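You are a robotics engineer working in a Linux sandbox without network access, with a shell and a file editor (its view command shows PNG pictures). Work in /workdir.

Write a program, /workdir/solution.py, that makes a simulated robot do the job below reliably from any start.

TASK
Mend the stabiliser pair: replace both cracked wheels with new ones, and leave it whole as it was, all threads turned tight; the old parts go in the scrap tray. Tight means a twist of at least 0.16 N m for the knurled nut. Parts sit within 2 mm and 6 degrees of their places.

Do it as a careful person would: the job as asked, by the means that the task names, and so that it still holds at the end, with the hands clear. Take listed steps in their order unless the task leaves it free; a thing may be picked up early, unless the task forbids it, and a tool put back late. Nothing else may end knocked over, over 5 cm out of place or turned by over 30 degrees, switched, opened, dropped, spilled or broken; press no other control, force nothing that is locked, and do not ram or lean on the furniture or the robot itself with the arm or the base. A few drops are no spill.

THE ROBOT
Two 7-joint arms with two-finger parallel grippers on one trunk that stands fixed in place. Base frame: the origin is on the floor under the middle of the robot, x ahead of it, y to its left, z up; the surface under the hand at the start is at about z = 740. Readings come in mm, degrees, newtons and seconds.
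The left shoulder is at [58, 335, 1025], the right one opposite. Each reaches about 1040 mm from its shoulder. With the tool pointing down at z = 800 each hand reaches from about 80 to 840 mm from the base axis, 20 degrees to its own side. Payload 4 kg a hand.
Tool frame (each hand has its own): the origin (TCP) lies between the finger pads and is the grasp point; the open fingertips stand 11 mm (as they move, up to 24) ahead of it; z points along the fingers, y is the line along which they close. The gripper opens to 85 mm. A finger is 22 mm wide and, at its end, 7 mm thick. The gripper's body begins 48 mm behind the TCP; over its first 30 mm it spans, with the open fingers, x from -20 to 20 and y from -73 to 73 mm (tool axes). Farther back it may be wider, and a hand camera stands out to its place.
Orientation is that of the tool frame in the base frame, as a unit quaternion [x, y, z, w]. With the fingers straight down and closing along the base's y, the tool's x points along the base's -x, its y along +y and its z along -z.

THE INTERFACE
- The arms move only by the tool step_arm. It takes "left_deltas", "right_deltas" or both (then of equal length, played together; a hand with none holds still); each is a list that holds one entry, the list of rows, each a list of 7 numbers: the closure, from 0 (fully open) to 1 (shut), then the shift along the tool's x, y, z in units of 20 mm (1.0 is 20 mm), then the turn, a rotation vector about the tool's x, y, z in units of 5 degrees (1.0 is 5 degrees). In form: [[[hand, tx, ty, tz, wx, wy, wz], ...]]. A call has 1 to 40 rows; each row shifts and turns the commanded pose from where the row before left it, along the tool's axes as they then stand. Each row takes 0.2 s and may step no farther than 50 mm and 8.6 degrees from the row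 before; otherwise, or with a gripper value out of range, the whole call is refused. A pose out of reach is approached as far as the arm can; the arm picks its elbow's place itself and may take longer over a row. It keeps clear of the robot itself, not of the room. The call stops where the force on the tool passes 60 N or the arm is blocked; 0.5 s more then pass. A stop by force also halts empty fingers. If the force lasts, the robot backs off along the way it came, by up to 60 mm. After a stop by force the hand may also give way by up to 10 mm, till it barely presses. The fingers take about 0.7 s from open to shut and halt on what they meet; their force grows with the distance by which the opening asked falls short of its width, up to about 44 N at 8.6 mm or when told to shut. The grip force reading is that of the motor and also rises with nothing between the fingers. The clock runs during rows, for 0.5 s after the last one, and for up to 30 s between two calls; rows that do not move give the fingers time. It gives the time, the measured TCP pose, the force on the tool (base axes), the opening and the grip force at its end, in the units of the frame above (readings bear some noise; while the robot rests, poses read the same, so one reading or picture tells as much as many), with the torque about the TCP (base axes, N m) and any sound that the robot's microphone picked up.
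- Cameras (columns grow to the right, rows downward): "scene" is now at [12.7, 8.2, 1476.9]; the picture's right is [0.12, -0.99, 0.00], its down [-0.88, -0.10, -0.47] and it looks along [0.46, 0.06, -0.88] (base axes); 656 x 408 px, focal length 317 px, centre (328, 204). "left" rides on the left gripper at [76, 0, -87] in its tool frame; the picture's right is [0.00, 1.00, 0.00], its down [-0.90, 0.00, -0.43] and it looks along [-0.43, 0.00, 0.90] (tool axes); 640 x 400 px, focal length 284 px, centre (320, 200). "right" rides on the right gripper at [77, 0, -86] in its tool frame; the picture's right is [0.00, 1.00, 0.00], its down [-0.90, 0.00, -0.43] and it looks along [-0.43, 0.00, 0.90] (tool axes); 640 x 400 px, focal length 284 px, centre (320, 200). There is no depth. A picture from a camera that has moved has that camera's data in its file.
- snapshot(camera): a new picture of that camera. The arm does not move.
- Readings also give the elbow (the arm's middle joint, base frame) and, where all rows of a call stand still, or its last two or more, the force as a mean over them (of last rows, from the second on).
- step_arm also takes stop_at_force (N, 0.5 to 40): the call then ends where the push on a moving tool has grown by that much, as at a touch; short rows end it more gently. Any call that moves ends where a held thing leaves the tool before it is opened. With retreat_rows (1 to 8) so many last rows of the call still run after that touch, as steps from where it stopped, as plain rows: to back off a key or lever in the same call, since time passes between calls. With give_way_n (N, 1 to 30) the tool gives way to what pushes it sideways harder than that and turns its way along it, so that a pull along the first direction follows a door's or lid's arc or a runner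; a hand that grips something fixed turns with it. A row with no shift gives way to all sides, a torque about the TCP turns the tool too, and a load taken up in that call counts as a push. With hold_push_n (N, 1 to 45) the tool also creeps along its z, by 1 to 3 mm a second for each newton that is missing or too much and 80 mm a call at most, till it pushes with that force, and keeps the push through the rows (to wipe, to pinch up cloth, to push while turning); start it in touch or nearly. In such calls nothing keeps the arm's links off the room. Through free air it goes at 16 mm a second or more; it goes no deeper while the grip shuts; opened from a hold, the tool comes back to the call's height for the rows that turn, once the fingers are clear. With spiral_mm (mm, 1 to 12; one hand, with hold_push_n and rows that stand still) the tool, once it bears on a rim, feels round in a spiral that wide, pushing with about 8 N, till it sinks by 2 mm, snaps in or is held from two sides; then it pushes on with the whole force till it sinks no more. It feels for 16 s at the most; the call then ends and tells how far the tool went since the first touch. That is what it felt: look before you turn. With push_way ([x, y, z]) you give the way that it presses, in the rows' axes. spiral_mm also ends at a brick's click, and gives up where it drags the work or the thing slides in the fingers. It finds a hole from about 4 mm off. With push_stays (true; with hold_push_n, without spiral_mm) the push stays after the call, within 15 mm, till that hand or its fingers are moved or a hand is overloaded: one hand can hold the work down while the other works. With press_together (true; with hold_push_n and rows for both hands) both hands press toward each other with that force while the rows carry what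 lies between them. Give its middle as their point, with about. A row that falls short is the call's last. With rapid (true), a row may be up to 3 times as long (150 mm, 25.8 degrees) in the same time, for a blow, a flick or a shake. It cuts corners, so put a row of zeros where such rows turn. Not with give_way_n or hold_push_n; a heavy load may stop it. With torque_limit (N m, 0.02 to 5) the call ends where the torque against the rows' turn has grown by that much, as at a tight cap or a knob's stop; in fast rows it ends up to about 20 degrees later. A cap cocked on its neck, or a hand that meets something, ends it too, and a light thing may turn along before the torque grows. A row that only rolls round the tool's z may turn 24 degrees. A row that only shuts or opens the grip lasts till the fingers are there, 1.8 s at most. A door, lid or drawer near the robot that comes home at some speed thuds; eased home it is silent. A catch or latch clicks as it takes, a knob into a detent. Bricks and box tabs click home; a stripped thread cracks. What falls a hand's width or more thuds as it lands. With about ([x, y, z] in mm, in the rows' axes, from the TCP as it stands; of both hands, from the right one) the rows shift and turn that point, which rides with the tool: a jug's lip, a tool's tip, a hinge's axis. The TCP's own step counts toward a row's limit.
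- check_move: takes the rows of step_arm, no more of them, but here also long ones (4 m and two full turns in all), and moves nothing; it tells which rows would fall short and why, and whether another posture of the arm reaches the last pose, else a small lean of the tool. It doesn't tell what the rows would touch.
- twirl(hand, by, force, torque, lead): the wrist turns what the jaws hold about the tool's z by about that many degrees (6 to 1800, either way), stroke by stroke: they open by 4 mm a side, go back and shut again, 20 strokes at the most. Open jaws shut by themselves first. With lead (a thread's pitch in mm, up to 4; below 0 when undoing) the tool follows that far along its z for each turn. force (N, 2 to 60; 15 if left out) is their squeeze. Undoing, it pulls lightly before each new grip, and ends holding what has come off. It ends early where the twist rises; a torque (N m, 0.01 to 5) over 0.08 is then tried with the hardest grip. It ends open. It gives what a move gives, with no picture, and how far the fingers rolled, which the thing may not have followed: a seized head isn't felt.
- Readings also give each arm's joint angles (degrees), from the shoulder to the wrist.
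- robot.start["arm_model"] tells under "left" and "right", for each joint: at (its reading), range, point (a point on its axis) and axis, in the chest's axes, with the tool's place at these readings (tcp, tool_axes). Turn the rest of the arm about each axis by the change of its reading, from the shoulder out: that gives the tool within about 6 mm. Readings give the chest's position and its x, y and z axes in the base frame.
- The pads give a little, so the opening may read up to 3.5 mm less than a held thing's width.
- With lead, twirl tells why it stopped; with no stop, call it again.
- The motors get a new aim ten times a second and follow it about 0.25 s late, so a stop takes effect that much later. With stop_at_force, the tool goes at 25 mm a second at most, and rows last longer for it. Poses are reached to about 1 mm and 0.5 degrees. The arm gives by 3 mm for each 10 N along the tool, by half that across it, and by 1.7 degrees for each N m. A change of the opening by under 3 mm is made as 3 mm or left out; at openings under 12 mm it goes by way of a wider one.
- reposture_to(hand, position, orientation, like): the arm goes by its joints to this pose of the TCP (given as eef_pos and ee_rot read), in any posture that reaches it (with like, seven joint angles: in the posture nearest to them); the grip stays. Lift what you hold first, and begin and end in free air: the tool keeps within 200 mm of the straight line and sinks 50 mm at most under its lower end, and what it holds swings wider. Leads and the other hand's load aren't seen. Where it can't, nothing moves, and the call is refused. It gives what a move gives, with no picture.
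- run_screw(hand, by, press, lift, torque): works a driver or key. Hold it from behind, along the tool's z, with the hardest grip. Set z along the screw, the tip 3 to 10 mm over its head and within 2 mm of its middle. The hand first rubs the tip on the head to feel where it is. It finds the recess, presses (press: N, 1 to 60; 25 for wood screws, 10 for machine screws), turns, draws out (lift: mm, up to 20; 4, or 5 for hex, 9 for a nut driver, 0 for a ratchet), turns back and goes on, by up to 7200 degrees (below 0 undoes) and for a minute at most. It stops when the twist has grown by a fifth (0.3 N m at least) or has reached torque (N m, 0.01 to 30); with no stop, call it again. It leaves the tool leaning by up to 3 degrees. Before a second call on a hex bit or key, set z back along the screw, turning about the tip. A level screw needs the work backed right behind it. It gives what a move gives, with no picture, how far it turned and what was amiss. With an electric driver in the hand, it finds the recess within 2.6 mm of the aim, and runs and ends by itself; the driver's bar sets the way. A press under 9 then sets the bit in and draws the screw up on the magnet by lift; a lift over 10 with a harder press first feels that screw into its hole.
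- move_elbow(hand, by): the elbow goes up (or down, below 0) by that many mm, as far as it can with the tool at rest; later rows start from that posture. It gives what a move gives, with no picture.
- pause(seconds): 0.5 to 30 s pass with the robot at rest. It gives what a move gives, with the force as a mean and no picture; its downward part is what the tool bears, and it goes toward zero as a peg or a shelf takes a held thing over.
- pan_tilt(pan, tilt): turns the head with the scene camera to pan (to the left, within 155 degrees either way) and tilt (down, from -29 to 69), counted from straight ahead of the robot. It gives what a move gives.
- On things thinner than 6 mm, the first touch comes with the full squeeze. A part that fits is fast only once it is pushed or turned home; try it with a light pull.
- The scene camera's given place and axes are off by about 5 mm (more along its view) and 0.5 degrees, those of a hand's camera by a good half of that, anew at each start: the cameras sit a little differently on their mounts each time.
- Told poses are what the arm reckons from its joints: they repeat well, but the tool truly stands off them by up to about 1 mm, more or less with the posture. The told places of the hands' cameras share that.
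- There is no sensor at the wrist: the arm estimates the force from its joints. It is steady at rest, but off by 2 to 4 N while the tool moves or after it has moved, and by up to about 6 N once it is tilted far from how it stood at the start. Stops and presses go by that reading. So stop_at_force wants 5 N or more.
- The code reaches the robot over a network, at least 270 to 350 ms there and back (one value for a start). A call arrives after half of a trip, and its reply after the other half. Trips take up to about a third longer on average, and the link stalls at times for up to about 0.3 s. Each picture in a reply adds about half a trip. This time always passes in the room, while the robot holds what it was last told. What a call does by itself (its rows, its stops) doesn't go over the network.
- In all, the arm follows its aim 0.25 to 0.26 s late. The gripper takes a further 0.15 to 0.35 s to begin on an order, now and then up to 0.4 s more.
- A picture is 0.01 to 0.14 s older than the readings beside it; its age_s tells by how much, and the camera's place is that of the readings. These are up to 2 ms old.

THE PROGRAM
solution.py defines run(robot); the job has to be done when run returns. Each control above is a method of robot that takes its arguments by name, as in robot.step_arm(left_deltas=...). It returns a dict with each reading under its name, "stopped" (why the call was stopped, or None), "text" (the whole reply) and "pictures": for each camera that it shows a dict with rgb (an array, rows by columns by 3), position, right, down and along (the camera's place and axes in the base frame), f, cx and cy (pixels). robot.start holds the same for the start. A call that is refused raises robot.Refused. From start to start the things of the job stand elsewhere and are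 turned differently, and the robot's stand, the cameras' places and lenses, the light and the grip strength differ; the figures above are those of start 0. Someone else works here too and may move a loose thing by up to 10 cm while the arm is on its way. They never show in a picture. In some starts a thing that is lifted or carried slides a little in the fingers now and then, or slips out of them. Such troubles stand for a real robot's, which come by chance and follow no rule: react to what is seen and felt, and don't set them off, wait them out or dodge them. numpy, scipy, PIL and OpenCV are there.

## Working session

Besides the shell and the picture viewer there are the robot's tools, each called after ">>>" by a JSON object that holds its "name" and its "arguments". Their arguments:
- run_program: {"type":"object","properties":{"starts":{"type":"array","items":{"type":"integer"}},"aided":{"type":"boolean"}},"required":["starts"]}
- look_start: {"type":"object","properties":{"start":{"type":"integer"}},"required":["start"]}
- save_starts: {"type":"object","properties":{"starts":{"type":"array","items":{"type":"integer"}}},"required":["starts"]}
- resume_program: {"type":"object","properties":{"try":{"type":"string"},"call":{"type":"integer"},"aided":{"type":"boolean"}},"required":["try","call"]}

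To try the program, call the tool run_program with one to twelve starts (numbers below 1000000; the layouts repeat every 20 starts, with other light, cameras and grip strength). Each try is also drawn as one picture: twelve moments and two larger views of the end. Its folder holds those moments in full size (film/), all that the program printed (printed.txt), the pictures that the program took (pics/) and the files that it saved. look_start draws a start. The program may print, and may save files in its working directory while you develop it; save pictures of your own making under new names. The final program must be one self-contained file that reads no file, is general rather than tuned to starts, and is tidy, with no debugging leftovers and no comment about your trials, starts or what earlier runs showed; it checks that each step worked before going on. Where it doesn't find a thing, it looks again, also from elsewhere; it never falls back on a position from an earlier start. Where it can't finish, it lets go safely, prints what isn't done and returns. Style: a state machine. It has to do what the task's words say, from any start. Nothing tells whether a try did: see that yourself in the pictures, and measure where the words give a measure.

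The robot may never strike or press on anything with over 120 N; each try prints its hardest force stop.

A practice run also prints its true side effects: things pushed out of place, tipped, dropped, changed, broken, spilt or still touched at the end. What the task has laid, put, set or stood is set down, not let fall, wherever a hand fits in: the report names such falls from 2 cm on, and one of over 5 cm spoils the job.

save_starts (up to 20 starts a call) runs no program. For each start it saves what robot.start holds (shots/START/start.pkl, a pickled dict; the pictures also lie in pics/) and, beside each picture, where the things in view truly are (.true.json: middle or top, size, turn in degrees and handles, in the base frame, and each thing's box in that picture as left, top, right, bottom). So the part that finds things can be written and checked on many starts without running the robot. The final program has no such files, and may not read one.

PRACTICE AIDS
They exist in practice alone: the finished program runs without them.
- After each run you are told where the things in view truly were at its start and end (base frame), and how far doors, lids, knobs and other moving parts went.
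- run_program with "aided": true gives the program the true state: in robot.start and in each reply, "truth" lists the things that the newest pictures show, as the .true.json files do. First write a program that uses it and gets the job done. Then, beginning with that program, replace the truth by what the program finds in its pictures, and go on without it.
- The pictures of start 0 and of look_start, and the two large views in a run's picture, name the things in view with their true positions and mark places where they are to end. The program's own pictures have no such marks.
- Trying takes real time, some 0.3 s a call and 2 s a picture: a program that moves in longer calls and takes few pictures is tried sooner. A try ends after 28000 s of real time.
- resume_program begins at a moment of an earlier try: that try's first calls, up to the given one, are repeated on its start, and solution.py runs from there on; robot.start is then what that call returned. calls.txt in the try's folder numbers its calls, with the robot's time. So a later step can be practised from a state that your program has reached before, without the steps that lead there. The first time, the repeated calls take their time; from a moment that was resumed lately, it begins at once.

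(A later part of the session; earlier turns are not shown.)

```bash
cd /workdir && cat src/b_vision.py
```

```text
# ---------------------------------------------------------------- seeing

class View:
    """A picture and its camera; `fix` is a shift and a turn that correct the camera's mount."""

    def __init__(self, picture, fix=(0, 0, 0, 0, 0, 0), blockers=()):
        self.rgb = picture["rgb"]
        self.focal = picture["f"]
        self.centre = np.array([picture["cx"], picture["cy"]]) - 0.5
        self.told_place = np.array(picture["position"], float)
        self.told_axes = from_rotvec(to_rotvec(
            np.column_stack([picture["right"], picture["down"], picture["along"]])))
        self.blockers = blockers
        self.correct(fix)

    def correct(self, fix):
        self.place = self.told_place + self.told_axes @ np.asarray(fix[:3], float)
        self.axes = self.told_axes @ from_rotvec(np.asarray(fix[3:], float))

    def project(self, points):
        q = (np.asarray(points, float) - self.place) @ self.axes
        return q[..., :2] / np.maximum(q[..., 2:], 1.0) * self.focal + self.centre

    @cached_property
    def clear(self):
        """1 where the picture shows the room, 0 at its border and on the hand itself."""
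        mask = np.zeros(self.rgb.shape[:2], np.float32)
        mask[3:-3, 3:-3] = 1
        for points in self.blockers:
            cv2.fillConvexPoly(mask, cv2.convexHull(self.project(points).astype(np.int32)), 0)
        return mask

    @cached_property
    def tints(self):
        """Logarithmic colour measures, which hardly change with the brightness."""
        smooth = cv2.GaussianBlur(self.rgb.astype(np.float32), (0, 0), 0.7)
        r, g, b = np.moveaxis(np.log(smooth + 8), 2, 0)
        peak = np.maximum(np.maximum(r, g), b)
        return {"blue": b - r, "brass": g - b, "red": r - g, "dark": -peak, "any": g,
                "grey": 2 * (b - r) - 0.5 * g, "navy": 0.4 * b - r, "rim": (smooth[..., 0] - smooth[..., 1]) / 60}

    @staticmethod
    def sample(image, pixels):
        pixels = np.atleast_3d(pixels).astype(np.float32)
        return cv2.remap(image, pixels[..., 0], pixels[..., 1], cv2.INTER_LINEAR)

    def facing(self, pose):
        """The cosine of the angle between a thing's axis and the way to the camera."""
        way = self.place - pose.origin
        return pose.axis @ way / np.linalg.norm(way)

    def sees(self, points):
        return self.sample(self.clear, self.project(points).reshape(1, -1, 2))[0] > 0.99

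    def plan(self, tint, grid):
        """A tint at a grid of points, and which of these points are in view."""
        pixels = self.project(grid)
        return self.sample(self.tints[tint], pixels), self.sample(self.clear, pixels) > 0.99

    def usual(self, tint, grid):
        values, seen = self.plan(tint, grid)
        return np.median(values[seen]) if seen.any() else 0.0


def level_grid(centre, span, step):
    offsets = np.arange(-span, span + step / 2, step)
    dx, dy = np.meshgrid(offsets, offsets, indexing="ij")
    return np.stack([dx, dy, np.zeros_like(dx)], -1) + centre


def patch_score(view, kind, grid):
    """How far a patch of the part's size and colour stands out at each point of a grid."""
    image, seen = view.plan(kind.colour, grid)

    def mean(size, least):
        disc = cv2.getStructuringElement(cv2.MORPH_ELLIPSE, (size, size)).astype(np.float32)
        disc /= disc.sum()
        share = cv2.filter2D(seen.astype(np.float32), -1, disc)
        total = cv2.filter2D(image * seen, -1, disc)
        return np.where(share > least, total / np.maximum(share, least), np.nan)

    outside = mean(5, 0.5)
    around = np.array([np.roll(outside, (round(11 * np.cos(a)), round(11 * np.sin(a))), (0, 1))
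                       for a in np.radians(np.arange(0, 360, 45))])
    enough = np.isfinite(around).sum(0) >= 5
    rival = np.sort(np.nan_to_num(around, nan=-99), 0)[-3]
    return np.nan_to_num(np.where(enough, mean(11, 0.7) - rival, 0))


def ring_score(view, kind, grid):
    """How far each point of a grid is ringed by edges out to the part's radius."""
    image, seen = view.plan(kind.colour, grid)
    seen = cv2.erode(seen.astype(np.uint8), np.ones((5, 5), np.uint8))
    slope = cv2.Sobel(image, cv2.CV_32F, 0, 1) + 1j * cv2.Sobel(image, cv2.CV_32F, 1, 0)
    way = seen * slope ** 2 / (np.abs(slope) ** 2 + 0.1)
    offset = level_grid(np.zeros(3), 62, 2.0) @ np.array([1, 1j, 0])
    band = (np.abs(offset) > 0.68 * kind.radius) & (np.abs(offset) < 1.05 * kind.radius)
    ring = band * np.exp(2j * np.angle(offset)) / band.sum()
    return sum(cv2.filter2D(part(way).astype(np.float32), -1, part(ring).astype(np.float32))
               for part in (np.real, np.imag))


def spots(views, kind, centre, span, rises=(0,)):
    """Places on some levels over `centre` where all views suggest a part's middle, the best first."""
    if kind is OLD_WHEEL:
        scorer, step, floor = ring_score, 2.0, 0.12
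    else:
        scorer, step = patch_score, kind.contours[0].points[:, 0].max() / 6
        floor = 0.4 if kind is NEW_WHEEL else 0.18
    peaks, places = [], []
    for rise in rises:
        grid = level_grid(centre + UP * rise, span + kind.radius, step)
        score = np.min([scorer(view, kind, grid) for view in views], 0).astype(np.float32)
        top = (score >= cv2.dilate(score, np.ones((11, 11), np.uint8))) & (score > floor)
        peaks += zip(score[top], grid[top])
    for _, place in sorted(peaks, key=lambda peak: -peak[0])[:300]:
        if all(gap(place, other) > kind.radius for other in places):
            places.append(place)
    return places


def outline(view, pose, points, count=64):
    """Evenly spread points of a convex shape's outline, and their outward normals in the picture."""
    pixels = view.project(pose.place(points))
    hull = cv2.convexHull(pixels.astype(np.float32), returnPoints=False).ravel()
    hull = np.append(hull, hull[0])
    sides = np.diff(pixels[hull], axis=0)
    lengths = np.linalg.norm(sides, axis=1) + 1e-9
    starts = np.cumsum(lengths) - lengths
    run = np.arange(count) * lengths.sum() / count
    k = np.searchsorted(starts, run, side="right") - 1
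    share = ((run - starts[k]) / lengths[k])[:, None]
    normals = sides[k, ::-1] * [1, -1] / lengths[k, None]
    normals *= np.sign(np.sum((pixels[hull[k]] - pixels.mean(0)) * normals, 1))[:, None]
    return points[hull[k]] * (1 - share) + points[hull[k + 1]] * share, normals


def trace(view, contour, pose, reach):
    """Seek the picture's edge along each normal of an outline, up to `reach` pixels off."""
    points, normals = outline(view, pose, contour.points)
    seen = view.sees(pose.place(points))
    pixels = view.project(pose.place(points))
    steps = np.arange(-reach - 1, reach + 1.01, 0.5)
    profile = view.sample(view.tints[contour.tint], pixels[:, None] + normals[:, None] * steps[:, None])
    fall = (profile[:, :-4] + profile[:, 1:-3] - profile[:, 3:-1] - profile[:, 4:]) / 2
    if contour.tint == "any":
        fall = np.abs(fall)
    k = np.clip(fall.argmax(1), 1, fall.shape[1] - 2)
    before, best, after = (fall[np.arange(k.size), k + d] for d in (-1, 0, 1))
    nudge = np.clip(0.5 * (before - after) / np.minimum(before - 2 * best + after, -1e-6), -1, 1)
    edges = pixels + normals * (steps[k + 2] + 0.5 * nudge)[:, None]
    weights = np.clip(best / 0.12 - 0.3, 0, 1)
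    return view, points[seen], normals[seen], edges[seen], weights[seen]


def fit(views, contours, start, slack, reaches=(7, 4, 2, 2)):
    """Fit a pose to the edges in some views.

    `slack` is how far it may be off: level, in height, in tilt and in yaw.
    Returns the pose and the share of its outlines that lies on edges.
    """
    scale = np.array(slack, float)[[0, 0, 1, 2, 2, 3]]
    pivot = UP * contours[0].points[:, 2].mean()

    def posed(x):
        axes = from_rotvec(x[3:] * scale[3:]) @ start.axes
        return Pose(start.place(pivot) + x[:3] * scale[:3] - axes @ pivot, axes)

    def misses(x):
        pose = posed(x)
        return np.concatenate([np.sum((view.project(pose.place(points)) - edges) * normals, 1)
                               for view, points, normals, edges, _ in traces])

    x = np.zeros(6)
    for reach in reaches:
        pose = posed(x)
        traces = [trace(view, contour, pose, reach) for view in views for contour in contours
                  if not contour.face or contour.face * view.facing(pose) > 0.45]
        weights = np.concatenate([t[4] for t in traces])
        if weights.size < 20:
            return start, 0.0
        x = least_squares(lambda x: np.append(misses(x) * weights, x), x,
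                          loss="cauchy", f_scale=0.3 + reach / 6, max_nfev=15).x
    pose = posed(x)
    near = max(1.1, 0.6 * views[0].focal / np.linalg.norm(views[0].place - pose.origin))
    return pose, float(np.mean((np.abs(misses(x)) < near) * weights))


def resting_pose(views, kind, middle):
    """The pose that fits best of those in which a part may rest with its middle near a place."""
    fits = []
    for tilt in kind.tilts:
        for bearing in range(0, 360, 45) if tilt % 180 else (0,):
            axes = turn_about("z", bearing) @ turn_about("y", tilt)
            pose, quality = fit(views, kind.contours, Pose(middle - axes @ kind.middle, axes),
                                (4, 5, 10, 0), (8, 4, 2, 2))
            fits.append((pose, quality + 0.05 * (pose.tilt < 6)))
    pose, quality = max(fits, key=lambda each: each[1])
    return Pose.along(pose.origin, pose.axis), quality


def wood_map(view, grid, sample_points):
    """Where a grid shows bare table, judged by the colour at points that mostly lie on it."""
    bare = view.plan("any", grid)[1]
    for tint, margin in (("red", 0.07), ("brass", 0.085), ("any", 0.75)):
        wood = view.usual(tint, sample_points)
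        bare &= np.abs(cv2.medianBlur(view.plan(tint, grid)[0], 3) - wood) < margin
    return bare


def find_tray(view, centre, sample_points):
    """The tray's pose: a grey oblong with table round it. None if there is none."""
    step = 5.0
    grid = level_grid(centre + UP * TRAY_RIM, 700, step)
    image, seen = view.plan("grey", grid)
    wood = view.usual("grey", sample_points)
    grey = (np.clip((image - wood) / 0.3, 0, 1) * seen).astype(np.float32)
    offsets = level_grid(np.zeros(3), 210, step)
    best, start = 0.5, None
    for yaw in range(-90, 90, 4):
        beyond = (np.abs(offsets @ turn_about("z", yaw))[..., :2] - TRAY_HALF).max(-1)
        inside, band = beyond < 0, (beyond > 8) & (beyond < 35)
        score = cv2.filter2D(grey, -1, (inside / inside.sum() - band / band.sum()).astype(np.float32))
        if score.max() > best:
            best = score.max()
            start = Pose.upright(at_height(grid[score == best][0], centre[2]), yaw)
    if start is None:
        return None
    pose, quality = fit([view], TRAY_CONTOURS, start, (10, 0, 0, 4), (4, 3, 2))
    return pose if quality > 0.4 else None


def finger_tips(opening):
    """How far the fingertips stand ahead of the TCP at an opening."""
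    return np.sqrt(57.5 ** 2 - (opening / 2 - 5.5) ** 2) - 33.1


def hand_blockers(opening):
    """Convex pieces, in the tool frame, that cover the hand in its own camera's picture."""
    tip, inner = finger_tips(opening), opening / 2 - 0.5
    pad = lattice((-13, 13), (inner, inner + 9), (tip + 1, tip - 40))
    links = np.vstack([lattice((-15, 15), (inner + 2, inner + 17), (tip - 18, tip - 40)),
                       lattice((-21, 21), (inner + 2, inner + 34), (-30,)),
                       lattice((-21, 21), (10, inner + 40), (-60,))])
    palm = lattice((-30, 25), (-60, 60), (-44, -70))
    return [palm] + [piece * [1, side, 1] for piece in (pad, links) for side in (1, -1)]
```

```bash
cd /workdir && cat src/c_hands.py
```

```text
# ---------------------------------------------------------------- the hands

DOWN = np.diag([-1.0, 1.0, -1.0])
WIDE = 85.0
MOST_LEAN = 60.0
STILL = [0.0] * 6


class Mishap(Exception):
    """A step went wrong, and another attempt may mend it."""


class Failure(Exception):
    """The job cannot be finished."""


def tool_pose(aim):
    """An aim is the TCP's x, y and z, a yaw, and a lean about the two yawed level axes."""
    return Pose(np.array(aim[:3], float), turn_about("z", aim[3]) @ from_rotvec([*aim[4:], 0]) @ DOWN)


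def lean_for(direction):
    """The lean at which a direction that is given in the tool's axes points up."""
    direction = DOWN @ direction
    hinge = np.cross(direction, UP)
    size = max(np.linalg.norm(hinge), 1e-9)
    return hinge[:2] / size * np.degrees(np.arctan2(size, direction[2]))


def raised(aim, by):
    return aim + [0, 0, by, 0, 0, 0]


def hand_hull(opening):
    """Points on the fingers, the gripper's body, its camera and the wrist, in the tool frame."""
    tip, inner = finger_tips(opening), opening / 2
    half = np.vstack([lattice((-11, 0, 11), (inner, inner + 7), (tip,)),
                      lattice((-13, 0, 13), (inner + 17,), (tip - 20,)),
                      lattice((-20, 0, 20), (inner + 20, inner + 34), (-30,)),
                      lattice((-20, 0, 20), (0, 25, 50, 73), (-48,)),
                      lattice((75, 100), (0, 15, 30), (-70,))])
    wrist = rings(*[(45, z) for z in range(-310, -60, 40)])[::5]
    return np.vstack([half, half * [1, -1, 1], wrist])


class Hand:
    """One arm: what it was last told, what it last read, and what it holds."""

    def __init__(self, robot, side):
        self.robot, self.side = robot, side
        self.sign = 1 if side == "left" else -1
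        self.shoulder = np.array([60.0, 330.0 * self.sign, 1025.0])
        self.reading = robot.start
        self.fix = np.zeros(6)
        self.asked = WIDE
        self.load = self.grasp = None
        self.aim = self.measured()

    def read(self, name):
        return np.array(self.reading[f"{self.side}_{name}"], float)

    @property
    def tool(self):
        return Pose(self.read("eef_pos"), Rotation.from_quat(self.read("ee_rot")).as_matrix())

    @property
    def opening(self):
        return float(self.read("grip_width"))

    @property
    def carried(self):
        """The pose of the load."""
        return self.tool.times(self.grasp)

    def yaw_at(self, place, twist=110):
        """The yaw at a place for a twist of the wrist, which may go from 20 to 340."""
        return heading(place[:2] - self.shoulder[:2]) + self.sign * twist

    def aim_at(self, place, twist=110):
        return np.array([*place, self.yaw_at(place, twist), 0, 0], float)

    def aim_of(self, tool, twist=180):
        """The aim for a pose of the tool, with the wrist within half a turn of a twist."""
        lean = lean_for(tool.axes[2])
        yaw = heading((tool.axes @ DOWN @ from_rotvec([*lean, 0]).T)[:, 0])
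        yaw += 360 * round((self.yaw_at(tool.origin, twist) - yaw) / 360)
        return np.array([*tool.origin, yaw, *lean])

    def measured(self):
        return self.aim_of(self.tool, 177 - self.read("joint angles")[6])

    def aim_for_load(self, place, twist=110):
        """The aim that rests the load on a place, as upright as the hand can lean."""
        lean = lean_for(self.grasp.axis)
        aim = np.array([0, 0, 0, self.yaw_at(place, twist), *np.clip(lean, -MOST_LEAN, MOST_LEAN)])
        load, kind = tool_pose(aim).times(self.grasp), self.load.kind
        aim[:3] = place - at_height(load.place(kind.middle), load.place(kind.hull)[:, 2].min())
        return aim

    def overreach(self, aim):
        """By how much an aim puts the wrist too near to the shoulder or too far from it."""
        span = np.linalg.norm(tool_pose(aim).place([0, 0, -310]) - self.shoulder)
        return max(256 - span, span - 718, 0)

    def look(self):
        blockers = [self.tool.place(piece) for piece in hand_blockers(self.opening)]
        if self.load:
            blockers.append(self.carried.place(self.load.kind.hull))
        return View(self.robot.snapshot(camera=self.side)["pictures"][self.side], self.fix, blockers)

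    def play(self, rows, end, **options):
        """Run rows that lead to the aim `end`. True if a stop that was asked for cut them short."""
        start, closure = self.aim, 1 - self.asked / WIDE
        rows = [[float(value) for value in (closure, *row)] for row in rows]
        self.reading = self.robot.step_arm(**{f"{self.side}_deltas": [rows]}, **options)
        stop = self.reading["stopped"] or ""
        self.aim = end
        if "row's line" in stop:
            way = end[:3] - start[:3]
            self.aim = start + (end - start) * ((self.tool.origin - start[:3]) @ way) / (way @ way)
        elif stop or "hold_push_n" in options or "out of reach" in self.reading["text"]:
            self.aim = self.measured()
        if self.load and ("left the tool" in stop or self.opening < self.load.kind.width - 6):
            self.load.pose, self.load.sure = self.carried, False
            name, self.load = self.load.kind.name, None
            raise Mishap(f"the {name} slipped out of the fingers")
        if not options and (stop or np.abs(self.aim - end).max() > 8):
            raise Mishap(f"the {self.side} arm did not get where it was sent")
        return bool(stop)

    def move(self, aim, step=40.0, **options):
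        """Go straight to an aim, at most `step` mm a row."""
        change = aim - self.aim
        rolls = np.allclose(change[[0, 1, 4, 5]], 0) and abs(change[2]) < 0.01 + abs(change[3]) / 100
        turn = abs(change[3]) + np.linalg.norm(change[4:])
        count = int(max(np.linalg.norm(change[:3]) / step, turn / (23 if rolls else 8))) + 1
        aims = np.linspace(self.aim, aim, count + 1)
        for first in range(0, count, 40):
            leg = aims[first:first + 41]
            poses = [tool_pose(each) for each in leg]
            rows = [[*a.local(b.origin) / 20, *to_rotvec(a.axes.T @ b.axes) / 5]
                    for a, b in zip(poses, poses[1:])]
            if self.play(rows, leg[-1], **options):
                return True
        return False

    def rise(self, by, step=40.0, **options):
        return self.move(raised(self.aim, by), step, **options)

    def feel_down(self, depth, force=7.0):
        """Sink gently. True if something was met on the way."""
        return self.rise(-depth, 3.0, stop_at_force=force)

    def roll(self, degrees, rise=0.0, **options):
        return self.move(self.aim + [0, 0, rise, degrees, 0, 0], **options)

    def settle(self):
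        """In free air, take out what the tool truly stands off its aim."""
        goal = self.aim
        for _ in range(3):
            miss = self.measured() - goal
            if np.linalg.norm(miss[:3]) < 0.8 and np.abs(miss[3:]).max() < 0.4:
                return
            self.aim = goal + miss * (0.6 if np.linalg.norm(miss[:3]) < 2 else 1)
            self.move(goal)

    def travel(self, aim, height):
        """Go to an aim by way of a height at which nothing is in the way."""
        if gap(self.aim, aim) > 4 or np.abs(self.aim - aim)[3:].max() > 4:
            if self.aim[2] < height - 1:
                self.rise(height - self.aim[2])
            self.move(raised(aim, max(height - aim[2], 0)))
        if np.abs(self.aim - aim).max() > 0.01:
            self.move(aim)

    def open(self, opening):
        self.load = None
        if opening != self.asked:
            self.asked = opening
            self.play([STILL], self.aim)

    def shut(self):
        self.open(0.0)

    def take(self, part):
        """Shut the fingers on a part, which they centre between them."""
        self.shut()
        if abs(self.opening - part.kind.width) > 3:
            part.sure = False
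            raise Mishap(f"the fingers missed the {part.kind.name}")
        tool = self.tool
        middle = tool.local(part.pose.place(UP * part.kind.height / 2)) * [1, 0, 1]
        axis = tool.axes.T @ part.pose.axis * [1, 0, 1]
        axis /= np.linalg.norm(axis)
        across = np.array([0.0, 1.0, 0.0])
        self.load = part
        self.grasp = Pose(middle - axis * part.kind.height / 2,
                          np.column_stack([np.cross(across, axis), across, axis]))
```

```bash
cd /workdir && cat src/d_bench.py
```

```text
# ---------------------------------------------------------------- what is where

@dataclass(eq=False)
class Axle:
    name: str
    place: np.ndarray
    reckoned: dict            # its place as each arm reckons it
    cap_touch: dict           # the height of each TCP when shut fingers touch its fitted cap


@dataclass(eq=False)
class Part:
    kind: Kind
    axle: Axle
    pose: Pose
    mounted: bool             # on its axle, fast or not
    sure: bool                # False while it may be elsewhere than at its pose

    def __str__(self):
        return f"{self.kind.name} of the {self.axle.name} axle"


def outside_box(points, middle, half):
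    return (np.abs(points[..., :2] - middle) - half).max(-1)


class Bench:
    """The table and the things on it, as they were last seen."""

    def __init__(self, right, left):
        self.table = TABLE_GUESS
        self.axles = [Axle(name, place, {}, {}) for name, place in (("right", right), ("left", left))]
        self.parts = [Part(kind, axle, self.seat(axle, kind), True, True)
                      for axle in self.axles for kind in (CAP, NUT, COLLAR, OLD_WHEEL)]
        self.parts += [Part(NEW_WHEEL, axle, None, False, False) for axle in self.axles]
        self.tray = None

    @property
    def frame(self):
        right, left = (axle.place for axle in self.axles)
        return Pose.upright(at_height((right + left) / 2, self.table), heading(left - right) - 90)

    @property
    def bare_points(self):
        """Points of which most lie on the bare table."""
        return self.frame.place(lattice(range(-170, -70, 10), range(-450, 451, 10), (0,)))[None]

    def part(self, kind, axle):
        return next(part for part in self.parts if part.kind is kind and part.axle is axle)

    def others(self, part):
        return [other for other in self.parts if other is not part and other.pose]

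    def seat(self, axle, kind, side=None):
        return Pose.upright(at_height(axle.reckoned.get(side, axle.place), self.table + kind.seat))

    def perch(self, part, side):
        """Where a part rests on its axle when it is neither screwed down nor pushed home."""
        pose = self.seat(part.axle, part.kind, side)
        pose.origin[2] = self.table + {NUT: THREAD_START, CAP: CAP.seat + 1}.get(part.kind, part.kind.seat)
        return pose

    def solids(self, points, without):
        """For each thing: how far the points lie beside it, and the height of its top."""
        for part in self.others(without):
            away = np.linalg.norm(points[:, :2] - part.pose.origin[:2], axis=1)
            for radius, top in part.kind.bulk:
                yield away - radius, part.pose.origin[2] + top
        for axle in self.axles:
            yield np.linalg.norm(points[:, :2] - axle.place[:2], axis=1) - 5, self.table + AXLE_TOP
        local = self.frame.local(points)
        for middle, half, top in FRAME_BOXES:
            yield outside_box(local, middle, half), self.table + top
        beside = outside_box(self.tray.local(points), 0, TRAY_HALF - 2)
        yield beside, self.table + TRAY_FLOOR
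        yield np.abs(beside) - 2, self.table + TRAY_RIM

    def crowding(self, points, without):
        """A measure of how near some points come to the things."""
        return sum(max(10 - np.maximum(beside, points[:, 2] - top).min(), 0) ** 2
                   for beside, top in self.solids(points, without))

    def explains(self, middle, sought):
        """Whether what is seen at a place is another part of about that size."""
        return any(abs(part.kind.radius - sought.kind.radius) < 10
                   and np.linalg.norm(part.pose.place(part.kind.middle) - middle) < 0.9 * part.kind.radius + 4
                   for part in self.others(sought))

    def in_tray(self, part):
        room = TRAY_HALF - part.kind.radius + 8
        return outside_box(self.tray.local(part.pose.origin), 0, room) < 0 and part.pose.tilt < 6

    def free_spots(self, part):
        """Places on the table that are clear of the known things, the nearest to the part's axle first."""
        places = self.frame.place(lattice((-135, -122, -60, 0, 60), range(-480, 481, 10), (0,)))
        clear = np.min([beside for beside, _ in self.solids(places, part)], 0) > room_for(part.kind) + 10
        return sorted(places[clear], key=lambda place: gap(place, part.axle.place))

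    def is_bare(self, view, place, radius):
        offsets = level_grid(np.zeros(3), radius, 3.0)
        bare = wood_map(view, offsets + place, self.bare_points)
        seen = view.plan("any", offsets + place)[1] & (np.linalg.norm(offsets, axis=-1) < radius)
        return seen.mean() > 0.3 and bare[seen].mean() > 0.9

    def identify(self, part, views, around):
        """The pose of a part that some views show near a place. None if they show none."""
        kind, found = part.kind, []
        places = spots(views, kind, at_height(around, self.table) + kind.middle, 150, range(0, 104, 8))
        for place in [place for place in places if not self.explains(place, part)][:5]:
            pose, quality = resting_pose(views, kind, place)
            sunk = pose.place(kind.hull)[:, 2].min() < self.table - 8
            if quality > least_quality(kind) and not sunk and not self.explains(pose.place(kind.middle), part):
                found.append((quality, pose))
                if quality > 0.85:
                    break
        if not found:
            return None
        pose = max(found, key=lambda each: each[0])[1]
        if pose.tilt < 6:
            level = self.table if abs(pose.origin[2] - self.table) < 3 else pose.origin[2]
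            start = Pose.upright(at_height(pose.origin, level))
            pose = fit(views, kind.contours, start, (3, 0, 0, 0), (3, 2))[0]
        return pose


def room_for(kind):
    """The radius that a part and the fingers round it take up."""
    return max(kind.radius + 4, kind.width / 2 + 18)


def least_quality(kind):
    return 0.42 if kind is OLD_WHEEL else 0.58


def find_axles(view):
    """The places of the two axles, right one first, from their blue caps. None if not in view."""
    caps = spots([view], CAP, np.array([480, 0, TABLE_GUESS + CAP.seat]) + CAP.middle, 330)[:30]
    pairs = [(a, b) for a in caps for b in caps
             if b[1] - a[1] > 0.8 * AXLE_SPACING and abs(gap(a, b) - AXLE_SPACING) < 12]
    for pair in pairs:
        wheels = [Pose.upright(at_height(cap, TABLE_GUESS + OLD_WHEEL.seat)) for cap in pair]
        if all(fit([view], OLD_WHEEL.contours[:2], wheel, (2, 0, 0, 0), (2, 2))[1] > 0.3 for wheel in wheels):
            return pair
    return None


def fit_mount(sightings, caps, slack, mount_slack):
    """Fit a camera's mount, and the places of the caps, to the pixels at which they were seen.

    A sighting is a view, the number of a cap and a pixel. `slack` is how far a cap may be off, level
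    and in height. Returns the mount's correction, the places, and the worst miss in pixels.
    """
    scale = np.concatenate([np.repeat(mount_slack, 3), np.tile(np.array(slack)[[0, 0, 1]], len(caps))])

    def unpack(x):
        return (x * scale)[:6], caps + (x * scale)[6:].reshape(-1, 3)

    def misses(x):
        fix, places = unpack(x)
        for view, _, _ in sightings:
            view.correct(fix)
        return np.concatenate([view.project(places[k]) - pixel for view, k, pixel in sightings])

    x = least_squares(lambda x: np.append(misses(x) / 0.3, x), np.zeros(scale.size), loss="soft_l1").x
    return (*unpack(x), np.abs(misses(x)).max())
```

```bash
cd /workdir && cat src/e_job.py
```

```text
# ---------------------------------------------------------------- the job

class State(Enum):
    SURVEY = auto()
    CALIBRATE = auto()
    CHOOSE = auto()
    FIND = auto()
    GRIP = auto()
    UNSCREW = auto()
    LIFT = auto()
    PARK = auto()
    SCRAP = auto()
    SLIDE_ON = auto()
    TIGHTEN = auto()
    PRESS = auto()
    RECOVER = auto()
    INSPECT = auto()
    FINISH = auto()
    DONE = auto()


@dataclass
class Step:
    part: Part
    goal: State

    def __str__(self):
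        verb = {State.PARK: "take off", State.SCRAP: "scrap", State.SLIDE_ON: "fit"}[self.goal]
        return f"{verb} the {self.part}"


class Job:
    """The state machine: each state is a method that returns the next state."""

    ATTEMPTS = 8
    CARRY = 128.0             # above the table, for the underside of a load or for the fingertips
    STROKE = 300.0
    RUN_DOWN_TWIST = 0.25
    TIGHT_TWIST = 0.18

    def __init__(self, robot):
        self.robot = robot
        self.left, self.right = Hand(robot, "left"), Hand(robot, "right")
        self.hand = self.right
        self.head = robot.start["head pan, tilt"]
        self.scene_fix = np.zeros(6)
        self.bench = None
        self.steps = []
        self.mishaps = 0
        self.resume = State.SURVEY

    def run(self, state=State.SURVEY):
        while state is not State.DONE:
            try:
                state = getattr(self, state.name.lower())()
            except (Mishap, self.robot.Refused) as mishap:
                print(f"{state.name}: {mishap}")
                self.mishaps += 1
                if state is State.FINISH:
                    state = State.DONE
                else:
                    state = State.RECOVER if self.mishaps < self.ATTEMPTS else State.FINISH
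        self.report()

    def report(self):
        if not self.bench:
            print("Not done: the stabiliser pair was not found.")
        for step in self.steps:
            print(f"Not done: {step}.")

    @property
    def part(self):
        return self.steps[0].part

    def step_done(self):
        self.steps.pop(0)
        self.mishaps = 0
        return State.CHOOSE

    # -- getting about

    def go(self, aim):
        """Take the working hand to an aim, over the parts and in front of the leaflet."""
        hand, frame = self.hand, self.bench.frame
        height = self.bench.table + self.CARRY + (hand.load.kind.grip if hand.load else 24)
        if gap(hand.aim, aim) > 120:
            for end in (hand.aim, aim):
                depth = frame.local(end[:3])[0]
                if depth > 130:
                    corner = at_height(end[:3] - frame.axes[:, 0] * (depth - 90), height)
                    hand.travel(np.append(corner, end[3:]), height)
        hand.travel(aim, height)

    def rest(self, hand):
        aim = hand.aim_at(np.array([330.0, 470.0 * hand.sign, 1080.0]), 130)
        hand.travel(aim, aim[2])

    def use(self, hand):
        """Make a hand the working one, with the other one out of its way."""
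        if hand is not self.hand:
            self.rest(self.hand)
            self.hand = hand

    def roomiest(self, aims, opening):
        """Of some aims, the one that leaves the hand most room and the arm most at ease."""
        hand, hull = self.hand, hand_hull(opening)
        return min(aims, key=lambda aim: (
            self.bench.crowding(tool_pose(aim).place(hull), self.part) + 100 * hand.overreach(aim)
            + abs(aim[3] - hand.yaw_at(aim)) / 20 + np.abs(aim[4:]).sum()))

    def grip_aim(self, pose, twist, lean=0.0):
        """The aim at which the ends of the pads close on the part, with their corners off its ground."""
        aim = self.hand.aim_at(pose.origin, twist)
        aim[5] = lean
        contact = pose.origin + UP * (self.part.kind.grip - 19 + 11 * abs(np.sin(np.radians(lean))))
        aim[:3] = contact - tool_pose(aim).axis * 19
        return aim

    # -- looking

    def scene_view(self):
        return View(self.robot.snapshot(camera="scene")["pictures"]["scene"], self.scene_fix)

    def scene_views(self):
        """Views of the scene camera, straight on first and then with the head turned."""
        pan, tilt = self.head
        for turn, nod in ((0, 0), (25, -6), (-25, -6), (0, -15)):
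            self.robot.pan_tilt(pan=pan + turn, tilt=tilt + nod)
            yield self.scene_view()

    def sight(self, part, view, around, span):
        """The pose of an upright part on the table, the nearest to a place. None if there is none."""
        kind = part.kind
        places = spots(view, kind, at_height(around, self.bench.table) + kind.middle, span)
        for place in sorted(places, key=lambda place: gap(place, around)):
            pose, quality = fit([view], kind.contours, Pose.upright(place - kind.middle), (5, 0, 0, 0))
            if quality > 0.65 and not self.bench.explains(pose, part):
                return pose
        return None

    def seen_at(self, pose, view, slack=1.0):
        """The present part's pose, if the view shows it about where it should be."""
        kind = self.part.kind
        seen, quality = fit([view], kind.contours[:2 if kind is OLD_WHEEL else 1], pose,
                            (slack, 0, 0, 0), (2 + slack, 2, 2))
        return seen if quality > 0.4 and gap(seen.origin, pose.origin) < 2 + 1.5 * slack else None

    # -- states

    def survey(self):
        """Find the axles, the new wheels and the tray, and list the steps."""
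        for hand in (self.left, self.right):
            self.rest(hand)
        for view in self.scene_views():
            caps = find_axles(view)
            if caps:
                break
        else:
            raise Mishap("the axles are not in view")
        self.first_view = view
        bench = self.bench = Bench(*caps)
        bench.parts += [Part(NEW_WHEEL, axle, None, False, False) for axle in bench.axles]
        self.steps = [Step(bench.part(kind, axle), State.SCRAP if kind is OLD_WHEEL else State.PARK)
                      for axle in bench.axles for kind in (CAP, NUT, COLLAR, OLD_WHEEL)]
        self.steps += [Step(bench.part(kind, axle), State.SLIDE_ON)
                       for kind in (NEW_WHEEL, COLLAR, NUT, CAP) for axle in bench.axles]
        self.resume = State.CALIBRATE
        return State.CALIBRATE

    def calibrate(self):
        """Tie all three cameras to the caps, whose height is felt; then place the loose things."""
        bench = self.bench
        caps = np.array([bench.seat(axle, CAP).place(CAP.middle) for axle in bench.axles])
        pixels = self.first_view.project(caps)
        for hand in (self.left, self.right):
            self.use(hand)
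            caps = self.calibrate_hand(caps)
        for axle, cap in zip(bench.axles, caps):
            axle.place = cap
        for part in bench.parts:
            if part.mounted:
                part.pose = bench.seat(part.axle, part.kind)
        sightings = [(self.first_view, k, pixel) for k, pixel in enumerate(pixels)]
        self.scene_fix = fit_mount(sightings, caps, (0.1, 0.1), (5, 0.5))[0]
        self.rest(self.hand)
        self.locate_tray()
        self.locate_new_wheels()
        self.resume = State.CHOOSE
        return State.CHOOSE

    def calibrate_hand(self, caps):
        hand, bench = self.hand, self.bench
        hand.open(WIDE)
        middle, sightings = caps.mean(0), []
        for place, rise, twist in ((middle, 120, 290), (middle, 60, 215), (middle, 120, 140),
                                   (middle, 60, 65), (caps[1], 50, 110), (caps[0], 50, 110)):
            self.go(hand.aim_at(place + UP * rise, twist))
            view = hand.look()
            for k, cap in enumerate(caps):
                for spot in colour_spots(view, CAP, cap, 60)[:1]:
                    pose, quality = fit([view], CAP.contours, Pose.upright(spot - CAP.middle), (5, 4, 0, 0))
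                    if quality > 0.6 and view.sees(pose.place(CAP.contours[0][1])).all():
                        sightings.append((view, k, view.project(pose.place(CAP.middle))))
        if len(sightings) < 7:
            raise Mishap(f"the {hand.side} camera does not see the caps well")
        _, caps, _ = fit_mount(sightings, caps, (30, 10), (4, 0.4))
        for axle, cap in zip(bench.axles, caps):
            axle.reckoned[hand.side] = cap
            axle.cap_touch[hand.side] = self.touch_cap(axle)
        touches = [axle.cap_touch[hand.side] for axle in bench.axles]
        bench.table = np.mean(touches) - finger_tips(0) - STACK_TOP
        caps[:, 2] = bench.table + CAP.seat + CAP.middle[2]
        hand.fix, caps, miss = fit_mount(sightings, caps, (30, 0.2), (4, 0.4))
        if miss > 2.5:
            raise Mishap(f"the views of the {hand.side} camera disagree")
        for axle, cap in zip(bench.axles, caps):
            axle.reckoned[hand.side] = cap
        return caps

    def touch_cap(self, axle, force=6.0):
        """Press on a fitted cap with shut fingers, and give the TCP's height as they touch it."""
        hand = self.hand
        hand.shut()
        self.go(hand.aim_at(at_height(axle.reckoned[hand.side], self.bench.table + STACK_TOP + 40)))
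        if not hand.feel_down(32, force):
            raise Mishap(f"there is no cap on the {axle.name} axle")
        return hand.tool.origin[2]

    def locate_tray(self):
        for view in self.scene_views():
            tray = find_tray(view, self.bench.frame.origin, self.bench.bare_points)
            if tray:
                self.bench.tray = tray
                return
        raise Mishap("the scrap tray is not in view")

    def locate_new_wheels(self):
        bench = self.bench
        wheels = [bench.part(NEW_WHEEL, axle) for axle in bench.axles]
        for view in self.scene_views():
            for wheel in wheels:
                if not wheel.known:
                    pose = self.sight(wheel, view, bench.frame.origin, 700)
                    wheel.pose, wheel.known = pose, pose is not None
            if all(wheel.known for wheel in wheels):
                return
        raise Mishap("the new wheels are not in view")

    def choose(self):
        if not self.steps:
            return State.INSPECT
        self.use(self.left if self.part.kind is NEW_WHEEL else self.right)
        if self.part.mounted and self.part.known:
            self.part.pose = self.bench.seat(self.part.axle, self.part.kind, self.hand.side)
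            return State.GRIP
        return State.FIND

    def find(self):
        """Look for the part from above where it was last, then from elsewhere."""
        hand, part = self.hand, self.part
        hand.open(WIDE)
        around = part.pose.origin
        for rise, twist in ((155, 110), (230, 240)):
            self.go(hand.aim_at(at_height(around, self.bench.table + rise), twist))
            pose = self.sight(part, hand.look(), around, rise + 30)
            if pose:
                part.pose, part.known, part.mounted = pose, True, False
                return State.GRIP
        raise Mishap(f"the {part} is not in view")

    def grip(self):
        hand, part = self.hand, self.part
        opening = part.kind.width + 20
        aim = self.roomiest([self.grip_aim(part.pose, twist, lean)
                             for twist in range(35, 326, 15) for lean in (0, -12, 12)], opening)
        hand.open(opening)
        self.go(raised(aim, 36))
        if not part.mounted:
            seen = self.seen_at(part.pose, hand.look(), 3)
            if not seen:
                part.known = False
                raise Mishap(f"the {part} is no longer there")
            hand.move(hand.aim + np.append(seen.origin - part.pose.origin, [0, 0, 0]))
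            part.pose = seen
        if hand.feel_down(36):
            part.known = False
            raise Mishap(f"the fingers met something by the {part}")
        hand.settle()
        if part.kind is NUT and part.mounted:
            return State.UNSCREW
        hand.take(part)
        return State.LIFT

    def regrip_nut(self, yaw):
        """Open, roll the wrist to a yaw and take the nut again."""
        hand, nut = self.hand, self.part
        hand.open(NUT.width + 13)
        hand.roll(yaw - hand.aim[3])
        hand.move(np.array([*nut.pose.place(UP * NUT.grip), yaw, 0, 0]))
        hand.settle()
        hand.take(nut)

    def unscrew(self):
        """Undo the nut stroke by stroke, until it follows a light pull."""
        hand, nut = self.hand, self.part
        lead = PITCH * self.STROKE / 360
        for _ in range(14):
            self.regrip_nut(hand.yaw_at(nut.pose.origin, 175) - self.STROKE / 2)
            hand.roll(self.STROKE, lead)
            nut.pose.origin[2] = min(nut.pose.origin[2] + lead, self.bench.table + THREAD_START)
            before = hand.tool.origin[2]
            hand.rise(4.0)
            if hand.tool.origin[2] > before + 2.5:
                return State.LIFT
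            hand.rise(-4.0)
        raise Mishap(f"the {nut} does not come off")

    def lift(self):
        hand, part = self.hand, self.part
        if part.mounted:
            rise = self.bench.table + AXLE_TOP + 8 - hand.carried.origin[2]
            if part.kind is CAP:
                hand.rise(rise + 6, 3.0)
            elif hand.rise(rise, 5.0, stop_at_force=25):
                raise Mishap(f"the {part} sticks on its axle")
        else:
            hand.rise(15, 8.0)
        part.mounted = False
        return self.steps[0].goal

    def set_down(self, place):
        """Stand the load on a place and let go of it."""
        hand, part = self.hand, self.hand.load
        opening = part.kind.width + 16
        aim = self.roomiest([hand.aim_for_load(place, twist) for twist in range(35, 326, 15)], opening)
        self.go(raised(aim, 42))
        if not hand.feel_down(50) or hand.carried.origin[2] > place[2] + 9:
            raise Mishap(f"the {part} does not land where it should")
        part.pose = Pose.upright(at_height(hand.carried.origin, place[2]))
        hand.open(opening)
        hand.rise(45, 15.0)

    def park(self):
        hand = self.hand
        for view in self.scene_views():
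            for place in self.bench.free_spots(view, hand.load):
                if not hand.overreach(hand.aim_for_load(place)):
                    self.set_down(place)
                    return self.step_done() if self.steps[0].goal is State.PARK else State.CHOOSE
        raise Mishap("there is no room on the table")

    def scrap(self):
        hand, bench, wheel = self.hand, self.bench, self.part
        others = [part.pose.origin for part in bench.parts if part.kind is OLD_WHEEL and part is not wheel]
        slots = [bench.tray.place([along, 0, TRAY_FLOOR]) for along in (-67, 67)]
        slots = [slot for slot in slots if gap(slot, others[0]) > 2 * OLD_WHEEL.radius]
        self.set_down(max(slots, key=lambda slot: slot[0]))
        if not self.seen_at(wheel.pose, hand.look(), 5):
            wheel.known = False
            raise Mishap(f"the {wheel} does not lie in the tray")
        return self.step_done()

    def slide_on(self):
        """Put the load over its axle and let it down till it bears."""
        hand, part, table = self.hand, self.part, self.bench.table
        seat = self.bench.seat(part.axle, part.kind, hand.side)
        rest = table + (THREAD_START if part.kind is NUT else part.kind.seat)
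        self.go(hand.aim_for_load(at_height(seat.origin, table + AXLE_TOP + 9)))
        hand.settle()
        for _ in range(2):
            hand.feel_down(hand.carried.origin[2] - rest + 5)
            if hand.carried.origin[2] < rest + 6:
                break
            hand.play([STILL] * 3, hand.aim, hold_push_n=8, spiral_mm=4)
        if hand.carried.origin[2] > rest + 6:
            raise Mishap(f"the {part} does not go on")
        part.pose, part.mounted = Pose.upright(at_height(seat.origin, rest)), True
        if part.kind is NUT:
            return State.TIGHTEN
        if part.kind is CAP:
            return State.PRESS
        return self.leave_fitted()

    def leave_fitted(self):
        """Let go of a part on its axle, and see that it sits on its seat."""
        hand, part = self.hand, self.part
        seat = self.bench.seat(part.axle, part.kind, hand.side)
        hand.open(part.kind.width + 20)
        hand.rise(seat.origin[2] + part.kind.height + 50 - hand.aim[2], 15.0)
        if not self.seen_at(seat, hand.look()):
            part.known = False
            raise Mishap(f"the {part} is not on its seat")
        part.pose = seat
        return self.step_done()

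    def tighten(self):
        """Run the nut down stroke by stroke, until it sits on the collar and takes a firm twist."""
        hand, nut = self.hand, self.part
        seat = self.bench.table + NUT.seat
        start = hand.yaw_at(nut.pose.origin, 175) + self.STROKE / 2
        for _ in range(14):
            self.regrip_nut(start)
            hand.rise(-1.2)
            stopped = hand.roll(-self.STROKE, -PITCH * self.STROKE / 360, torque_limit=self.RUN_DOWN_TWIST)
            nut.pose.origin[2] = max(nut.pose.origin[2] - PITCH * (start - hand.aim[3]) / 360, seat)
            if (stopped or nut.pose.origin[2] == seat) and self.twist_taken() > self.TIGHT_TWIST:
                if nut.pose.origin[2] > seat + 2.5:
                    raise Mishap(f"the {nut} jams above its seat")
                return self.leave_fitted()
        raise Mishap(f"the {nut} does not get tight")

    def twist_taken(self):
        """Turn the nut on with the full grip, and give the twist over that of the empty hand."""
        hand = self.hand

        def twist():
            readings = []
            for _ in range(6):
                hand.roll(-8)
                readings.append(hand.read("torque")[2])
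            return np.mean(readings)

        self.regrip_nut(hand.yaw_at(hand.aim, 175) + 60)
        hand.roll(-30)
        loaded = twist()
        hand.open(NUT.width + 13)
        hand.roll(60)
        hand.roll(-12)
        return loaded - twist()

    def press(self):
        """Push the cap home, and feel that it stands as high as it stood before."""
        hand, cap = self.hand, self.part
        hand.open(CAP.width + 20)
        hand.rise(32, 15.0)
        for force in (32, 40, 40):
            self.touch_cap(cap.axle, force)
            if self.touch_cap(cap.axle) < cap.axle.cap_touch[hand.side] + 0.6:
                hand.rise(10)
                return self.leave_fitted()
        raise Mishap(f"the {cap} does not go home")

    def recover(self):
        hand = self.hand
        if hand.load and not hand.load.mounted:
            hand.rise(10, 5.0)
            return State.PARK
        if hand.asked < WIDE:
            hand.open(max(hand.asked, self.part.kind.width + 16) if self.steps else WIDE)
        return self.resume

    def inspect(self):
        return State.FINISH

    def finish(self):
        self.rest(self.hand)
        return State.DONE


def run(robot):
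    Job(robot).run()
```

```bash
cd /workdir && cat src/z_dev.py && cat w/lib.py && ls w runs && cat w/t6.py
```

```text
# ================================================================ practice only
import builtins, pickle, time, traceback
_log = open("log.txt", "w")
def log(*a): builtins.print(*a, file=_log, flush=True)
def print(*a): log("PRINT", *a); builtins.print(*a)
def r1(v): return [round(float(x), 1) for x in v]
class Spy:
    def __init__(s, robot): s.r = robot; s.start = robot.start; s.Refused = robot.Refused; s.n = 0; s.t = 0; s.truth = []
    def __getattr__(s, name):
        def call(**k):
            rep = getattr(s.r, name)(**k); s.n += 1; s.t = rep.get("time_s", s.t); s.rep = rep
            extra = [x[:200] for x in rep["text"].split("\n") if not x.startswith(("left_", "right_", "chest", "head", "time_s", "truth", "stopped in", "stops so", "picture", "left joints", "right joints"))]
            if name == "step_arm":
                d = "left" if "left_deltas" in k else "right"; rows = np.array(k[d + "_deltas"][0])
                opts = {a: b for a, b in k.items() if not a.endswith("deltas")}
                log(f" {s.n} t{s.t:.0f} {d[0]} n{len(rows)} c{rows[0,0]:.2f} d{r1(rows[:,1:4].sum(0)*20)} w{rows[:,6].sum()*5:.0f}", opts or "", "p", rep[d + "_eef_pos"], "F", rep[d + "_wrist_force"], "T", rep[d + "_torque"][2], "o", rep[d + "_grip_width"], "q7", rep[d + "_joint angles"][6], (rep["stopped"] or "").split("): ")[-1][:32], extra or "")
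            else:
                log(f" {s.n} t{s.t:.0f} {name}", k)
            if "truth" in rep and name == "snapshot":
                t = rep["truth"]; s.truth = t["things"] if isinstance(t, dict) else t
            return rep
        return call
_look = Hand.look
def look(self):
    v = _look(self); spy = self.robot
    with open("views.pkl", "ab") as f: pickle.dump((spy.n, self.side, self.fix, self.tool.origin, self.tool.axes, self.opening, spy.truth), f)
    return v
Hand.look = look
_fit = fit
def fit(views, contours, start, slack, reaches=(7, 4, 2, 2)):
    p, q = _fit(views, contours, start, slack, reaches)
    if q > 0.3 or slack[0] < 5: log("    fit", contours[0][0], r1(start.origin), "->", r1(p.origin), "tilt", round(p.tilt), "q", round(q, 2))
    return p, q
_fit_mount = fit_mount
def fit_mount(*a):
    r = _fit_mount(*a); log("    mount", len(a[0]), np.round(r[0], 2), np.round(r[1], 2).tolist(), round(r[2], 2)); return r
def _wrap(name):
    f = getattr(Job, name)
    def g(self):
        log("==", name.upper(), self.steps[0] if self.steps else "", "t", self.robot.t)
        return f(self)
    setattr(Job, name, g)
for _s in State:
    if _s is not State.DONE: _wrap(_s.name.lower())
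NAMES = {"new wheel": "new red wheel"}
def peek(hand, tag):
    hand.look(); c = hand.carried; mid = c.place(UP * hand.load.kind.height / 2)
    t = [t for t in hand.robot.truth if t["name"] == NAMES.get(hand.load.kind.name, hand.load.kind.name) and "centre" in t]
    if t:
        t = min(t, key=lambda t: np.linalg.norm(t["centre"] - mid))
        log("    HELD", tag, hand.load.kind.name, "off(tool)", r1((t["centre"] - mid) @ hand.tool.axes), "tilt", t["tilt"], "z", t["centre"][2])
PEEK = True
_feel = Hand.feel_down
def feel_down(self, *a):
    if self.load and PEEK: peek(self, "pre")
    return _feel(self, *a)
Hand.feel_down = feel_down
_lift = Job.lift
def lift(self):
    if PEEK: peek(self.hand, "grip")
    return _lift(self)
Job.lift = lift
_tt = Job.twist_taken
def twist_taken(self):
    r = _tt(self); log("    TWIST", round(r, 2), "nut z", round(self.part.pose.origin[2] - self.bench.table, 1)); return r
Job.twist_taken = twist_taken
def run(robot):
    job = Job(Spy(robot))
    try:
        job.run()
    except Exception:
        log(traceback.format_exc()); builtins.print(traceback.format_exc()[-600:])
    builtins.print("end t", job.robot.t, "calls", job.robot.n)
import pickle,json,glob,time,sys,os
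exec(''.join(open('/workdir/src/'+f).read() for f in ('a_parts.py','b_vision.py','c_hands.py','d_bench.py','e_job.py')))
np.set_printoptions(suppress=True,precision=2,linewidth=200)
def picture(d,n,cam):
    p=json.load(open(f'{d}/pics/{n:03d}_{cam}.json')); p['rgb']=cv2.imread(f'{d}/pics/{n:03d}_{cam}.png')[...,::-1].copy(); return p
def metas(d):
    d=glob.glob('/workdir/runs/'+d+'*')[0]; out={}; files=sorted(int(os.path.basename(f).split('_')[0]) for f in glob.glob(d+'/pics/*.png') if 'scene' not in f and '/000_' not in f)
    with open(d+'/views.pkl','rb') as f:
        while True:
            try: m=pickle.load(f)
            except EOFError: return out
            out[m[0]]=(d,files[len(out)])+m
def view(m):
    d,k,n,side,fix,o,a,w,truth=m; tool=Pose(o,a)
    v=View(picture(d,k,side),fix,[tool.place(b) for b in hand_blockers(w)]); v.tool=tool; v.truth=truth; v.n=n; v.opening=w; v.side=side; return v
TN={NEW_WHEEL:'new red wheel'}
def true(truth,kind):
    return [(np.array(t['centre'],float)-UP*kind.height/2,t['tilt'],t['yaw']) for t in truth if t['name']==TN.get(kind,kind.name) and 'centre' in t]
def tile(v,contours,pose,half=None,size=250,label='',tint=None):
    px=v.project(pose.place(contours[0][1])); c=px.mean(0).astype(int); half=half or int(np.abs(px-c).max()*1.45)+4; s=size/(2*half)
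    rgb=v.rgb.astype(np.float32)
    if tint: t=v.tints[tint]; t0=t[np.clip(c[1],0,399),np.clip(c[0],0,639)]; rgb=np.repeat(((t-t0)*100+170)[...,None],3,2).astype(np.float32)
    rgb[...,0]+=30*(1-v.clear)
    im=cv2.resize(cv2.getRectSubPix(rgb,(2*half,2*half),tuple(map(float,c))),(size,size),interpolation=cv2.INTER_CUBIC).clip(0,255).astype(np.uint8)
    for k,pts in contours:
        for u in v.project(pose.place(outline(v,pose,pts)[0]))[::2]: cv2.circle(im,tuple(np.round((u-c+half)*s-.5).astype(int)),1 if size>400 else 0,(0,255,255),-1)
    cv2.putText(im,label,(2,12),0,0.4,(255,255,0)); return im
def sheet(tiles,cols,out='/workdir/w/a.png'):
    tiles=list(tiles)+[np.zeros_like(tiles[0])]*(-len(tiles)%cols)
    cv2.imwrite(out,np.vstack([np.hstack(tiles[i:i+cols]) for i in range(0,len(tiles),cols)])[...,::-1])
runs:
002_start0
003_start0
004_start0
005_start0
006_start0
007_start0
008_start0
009_start2
010_start0
010_start1
011_start3
011_start4
011_start5
011_start6
011_start7
011_start8

w:
a.png
b.png
base.py
e1.py
e2.py
e3.py
e4.py
e5.py
e6.py
e7.py
lay.py
lib.py
mk.py
sc0.png
sc1.png
t1.py
t10.py
t2.py
t3.py
t4.py
t5.py
t6.py
t7.py
t8.py
t9.py
v0.py
x1.py
exec(open('w/lib.py').read()); exec(open('src/c_hands.py').read()); exec(open('src/d_bench.py').read())
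T=[]
for i in range(20):
    s=pickle.load(open(f'shots/{i}/start.pkl','rb')); th=json.load(open(f'shots/{i}/pics/000_scene.true.json'))['things']
    v=View(s['pictures']['scene']); t0=time.time()
    ax=find_axles(v)
    tr=sorted([t['centre'] for t in th if t['name']=='cracked wheel'],key=lambda c:c[1])
    if ax is None: print(i,'NO AXLES',colour_spots(v, CAP, np.array([480, 0, 849.]), 330),tr); continue
    b=Bench(*ax)
    q=[round(fit([v], OLD_WHEEL.contours[:2], b.seat(a,OLD_WHEEL), (2, 0, 0, 0), (2, 2))[1],2) for a in b.axles]
    fix,_,miss=fit_mount([(v,k,v.project(ax[k])) for k in (0,1)],np.array([[c[0],c[1],839+CAP.middle[2]] for c in tr]),(0.01,0.01),(5,0.5))
    v.correct(fix); b=Bench(*np.array(tr))
    tray=find_tray(v,b.frame.origin,b.bare_points); b.tray=tray
    tt=[t for t in th if t['name']=='scrap tray' and 'centre' in t]
    ws=[fit([v],NEW_WHEEL.contours[:1],Pose.upright(p-NEW_WHEEL.middle),(5,0,0,0),(3,2)) for p in spots(v,NEW_WHEEL,b.frame.origin+NEW_WHEEL.middle,650)]
    tw=np.array([t['centre'] for t in th if t['name']=='new red wheel'])
    sp=list(b.free_spots(v,b.parts[0])) if tray else []
    print(i,(ax[0]-tr[0])[:2],q,'tray',None if tray is None else (np.round((tray.origin-tt[0]['centre'])[:2]),round((heading(tray.axes[:,0])-tt[0]['yaw'])%180-90,1)) if tt else tray.origin,'wheels',[(round(min(gap(p.origin,w) for w in tw)),round(q,2)) for p,q in ws],'free',len(sp),round(time.time()-t0,1))
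```

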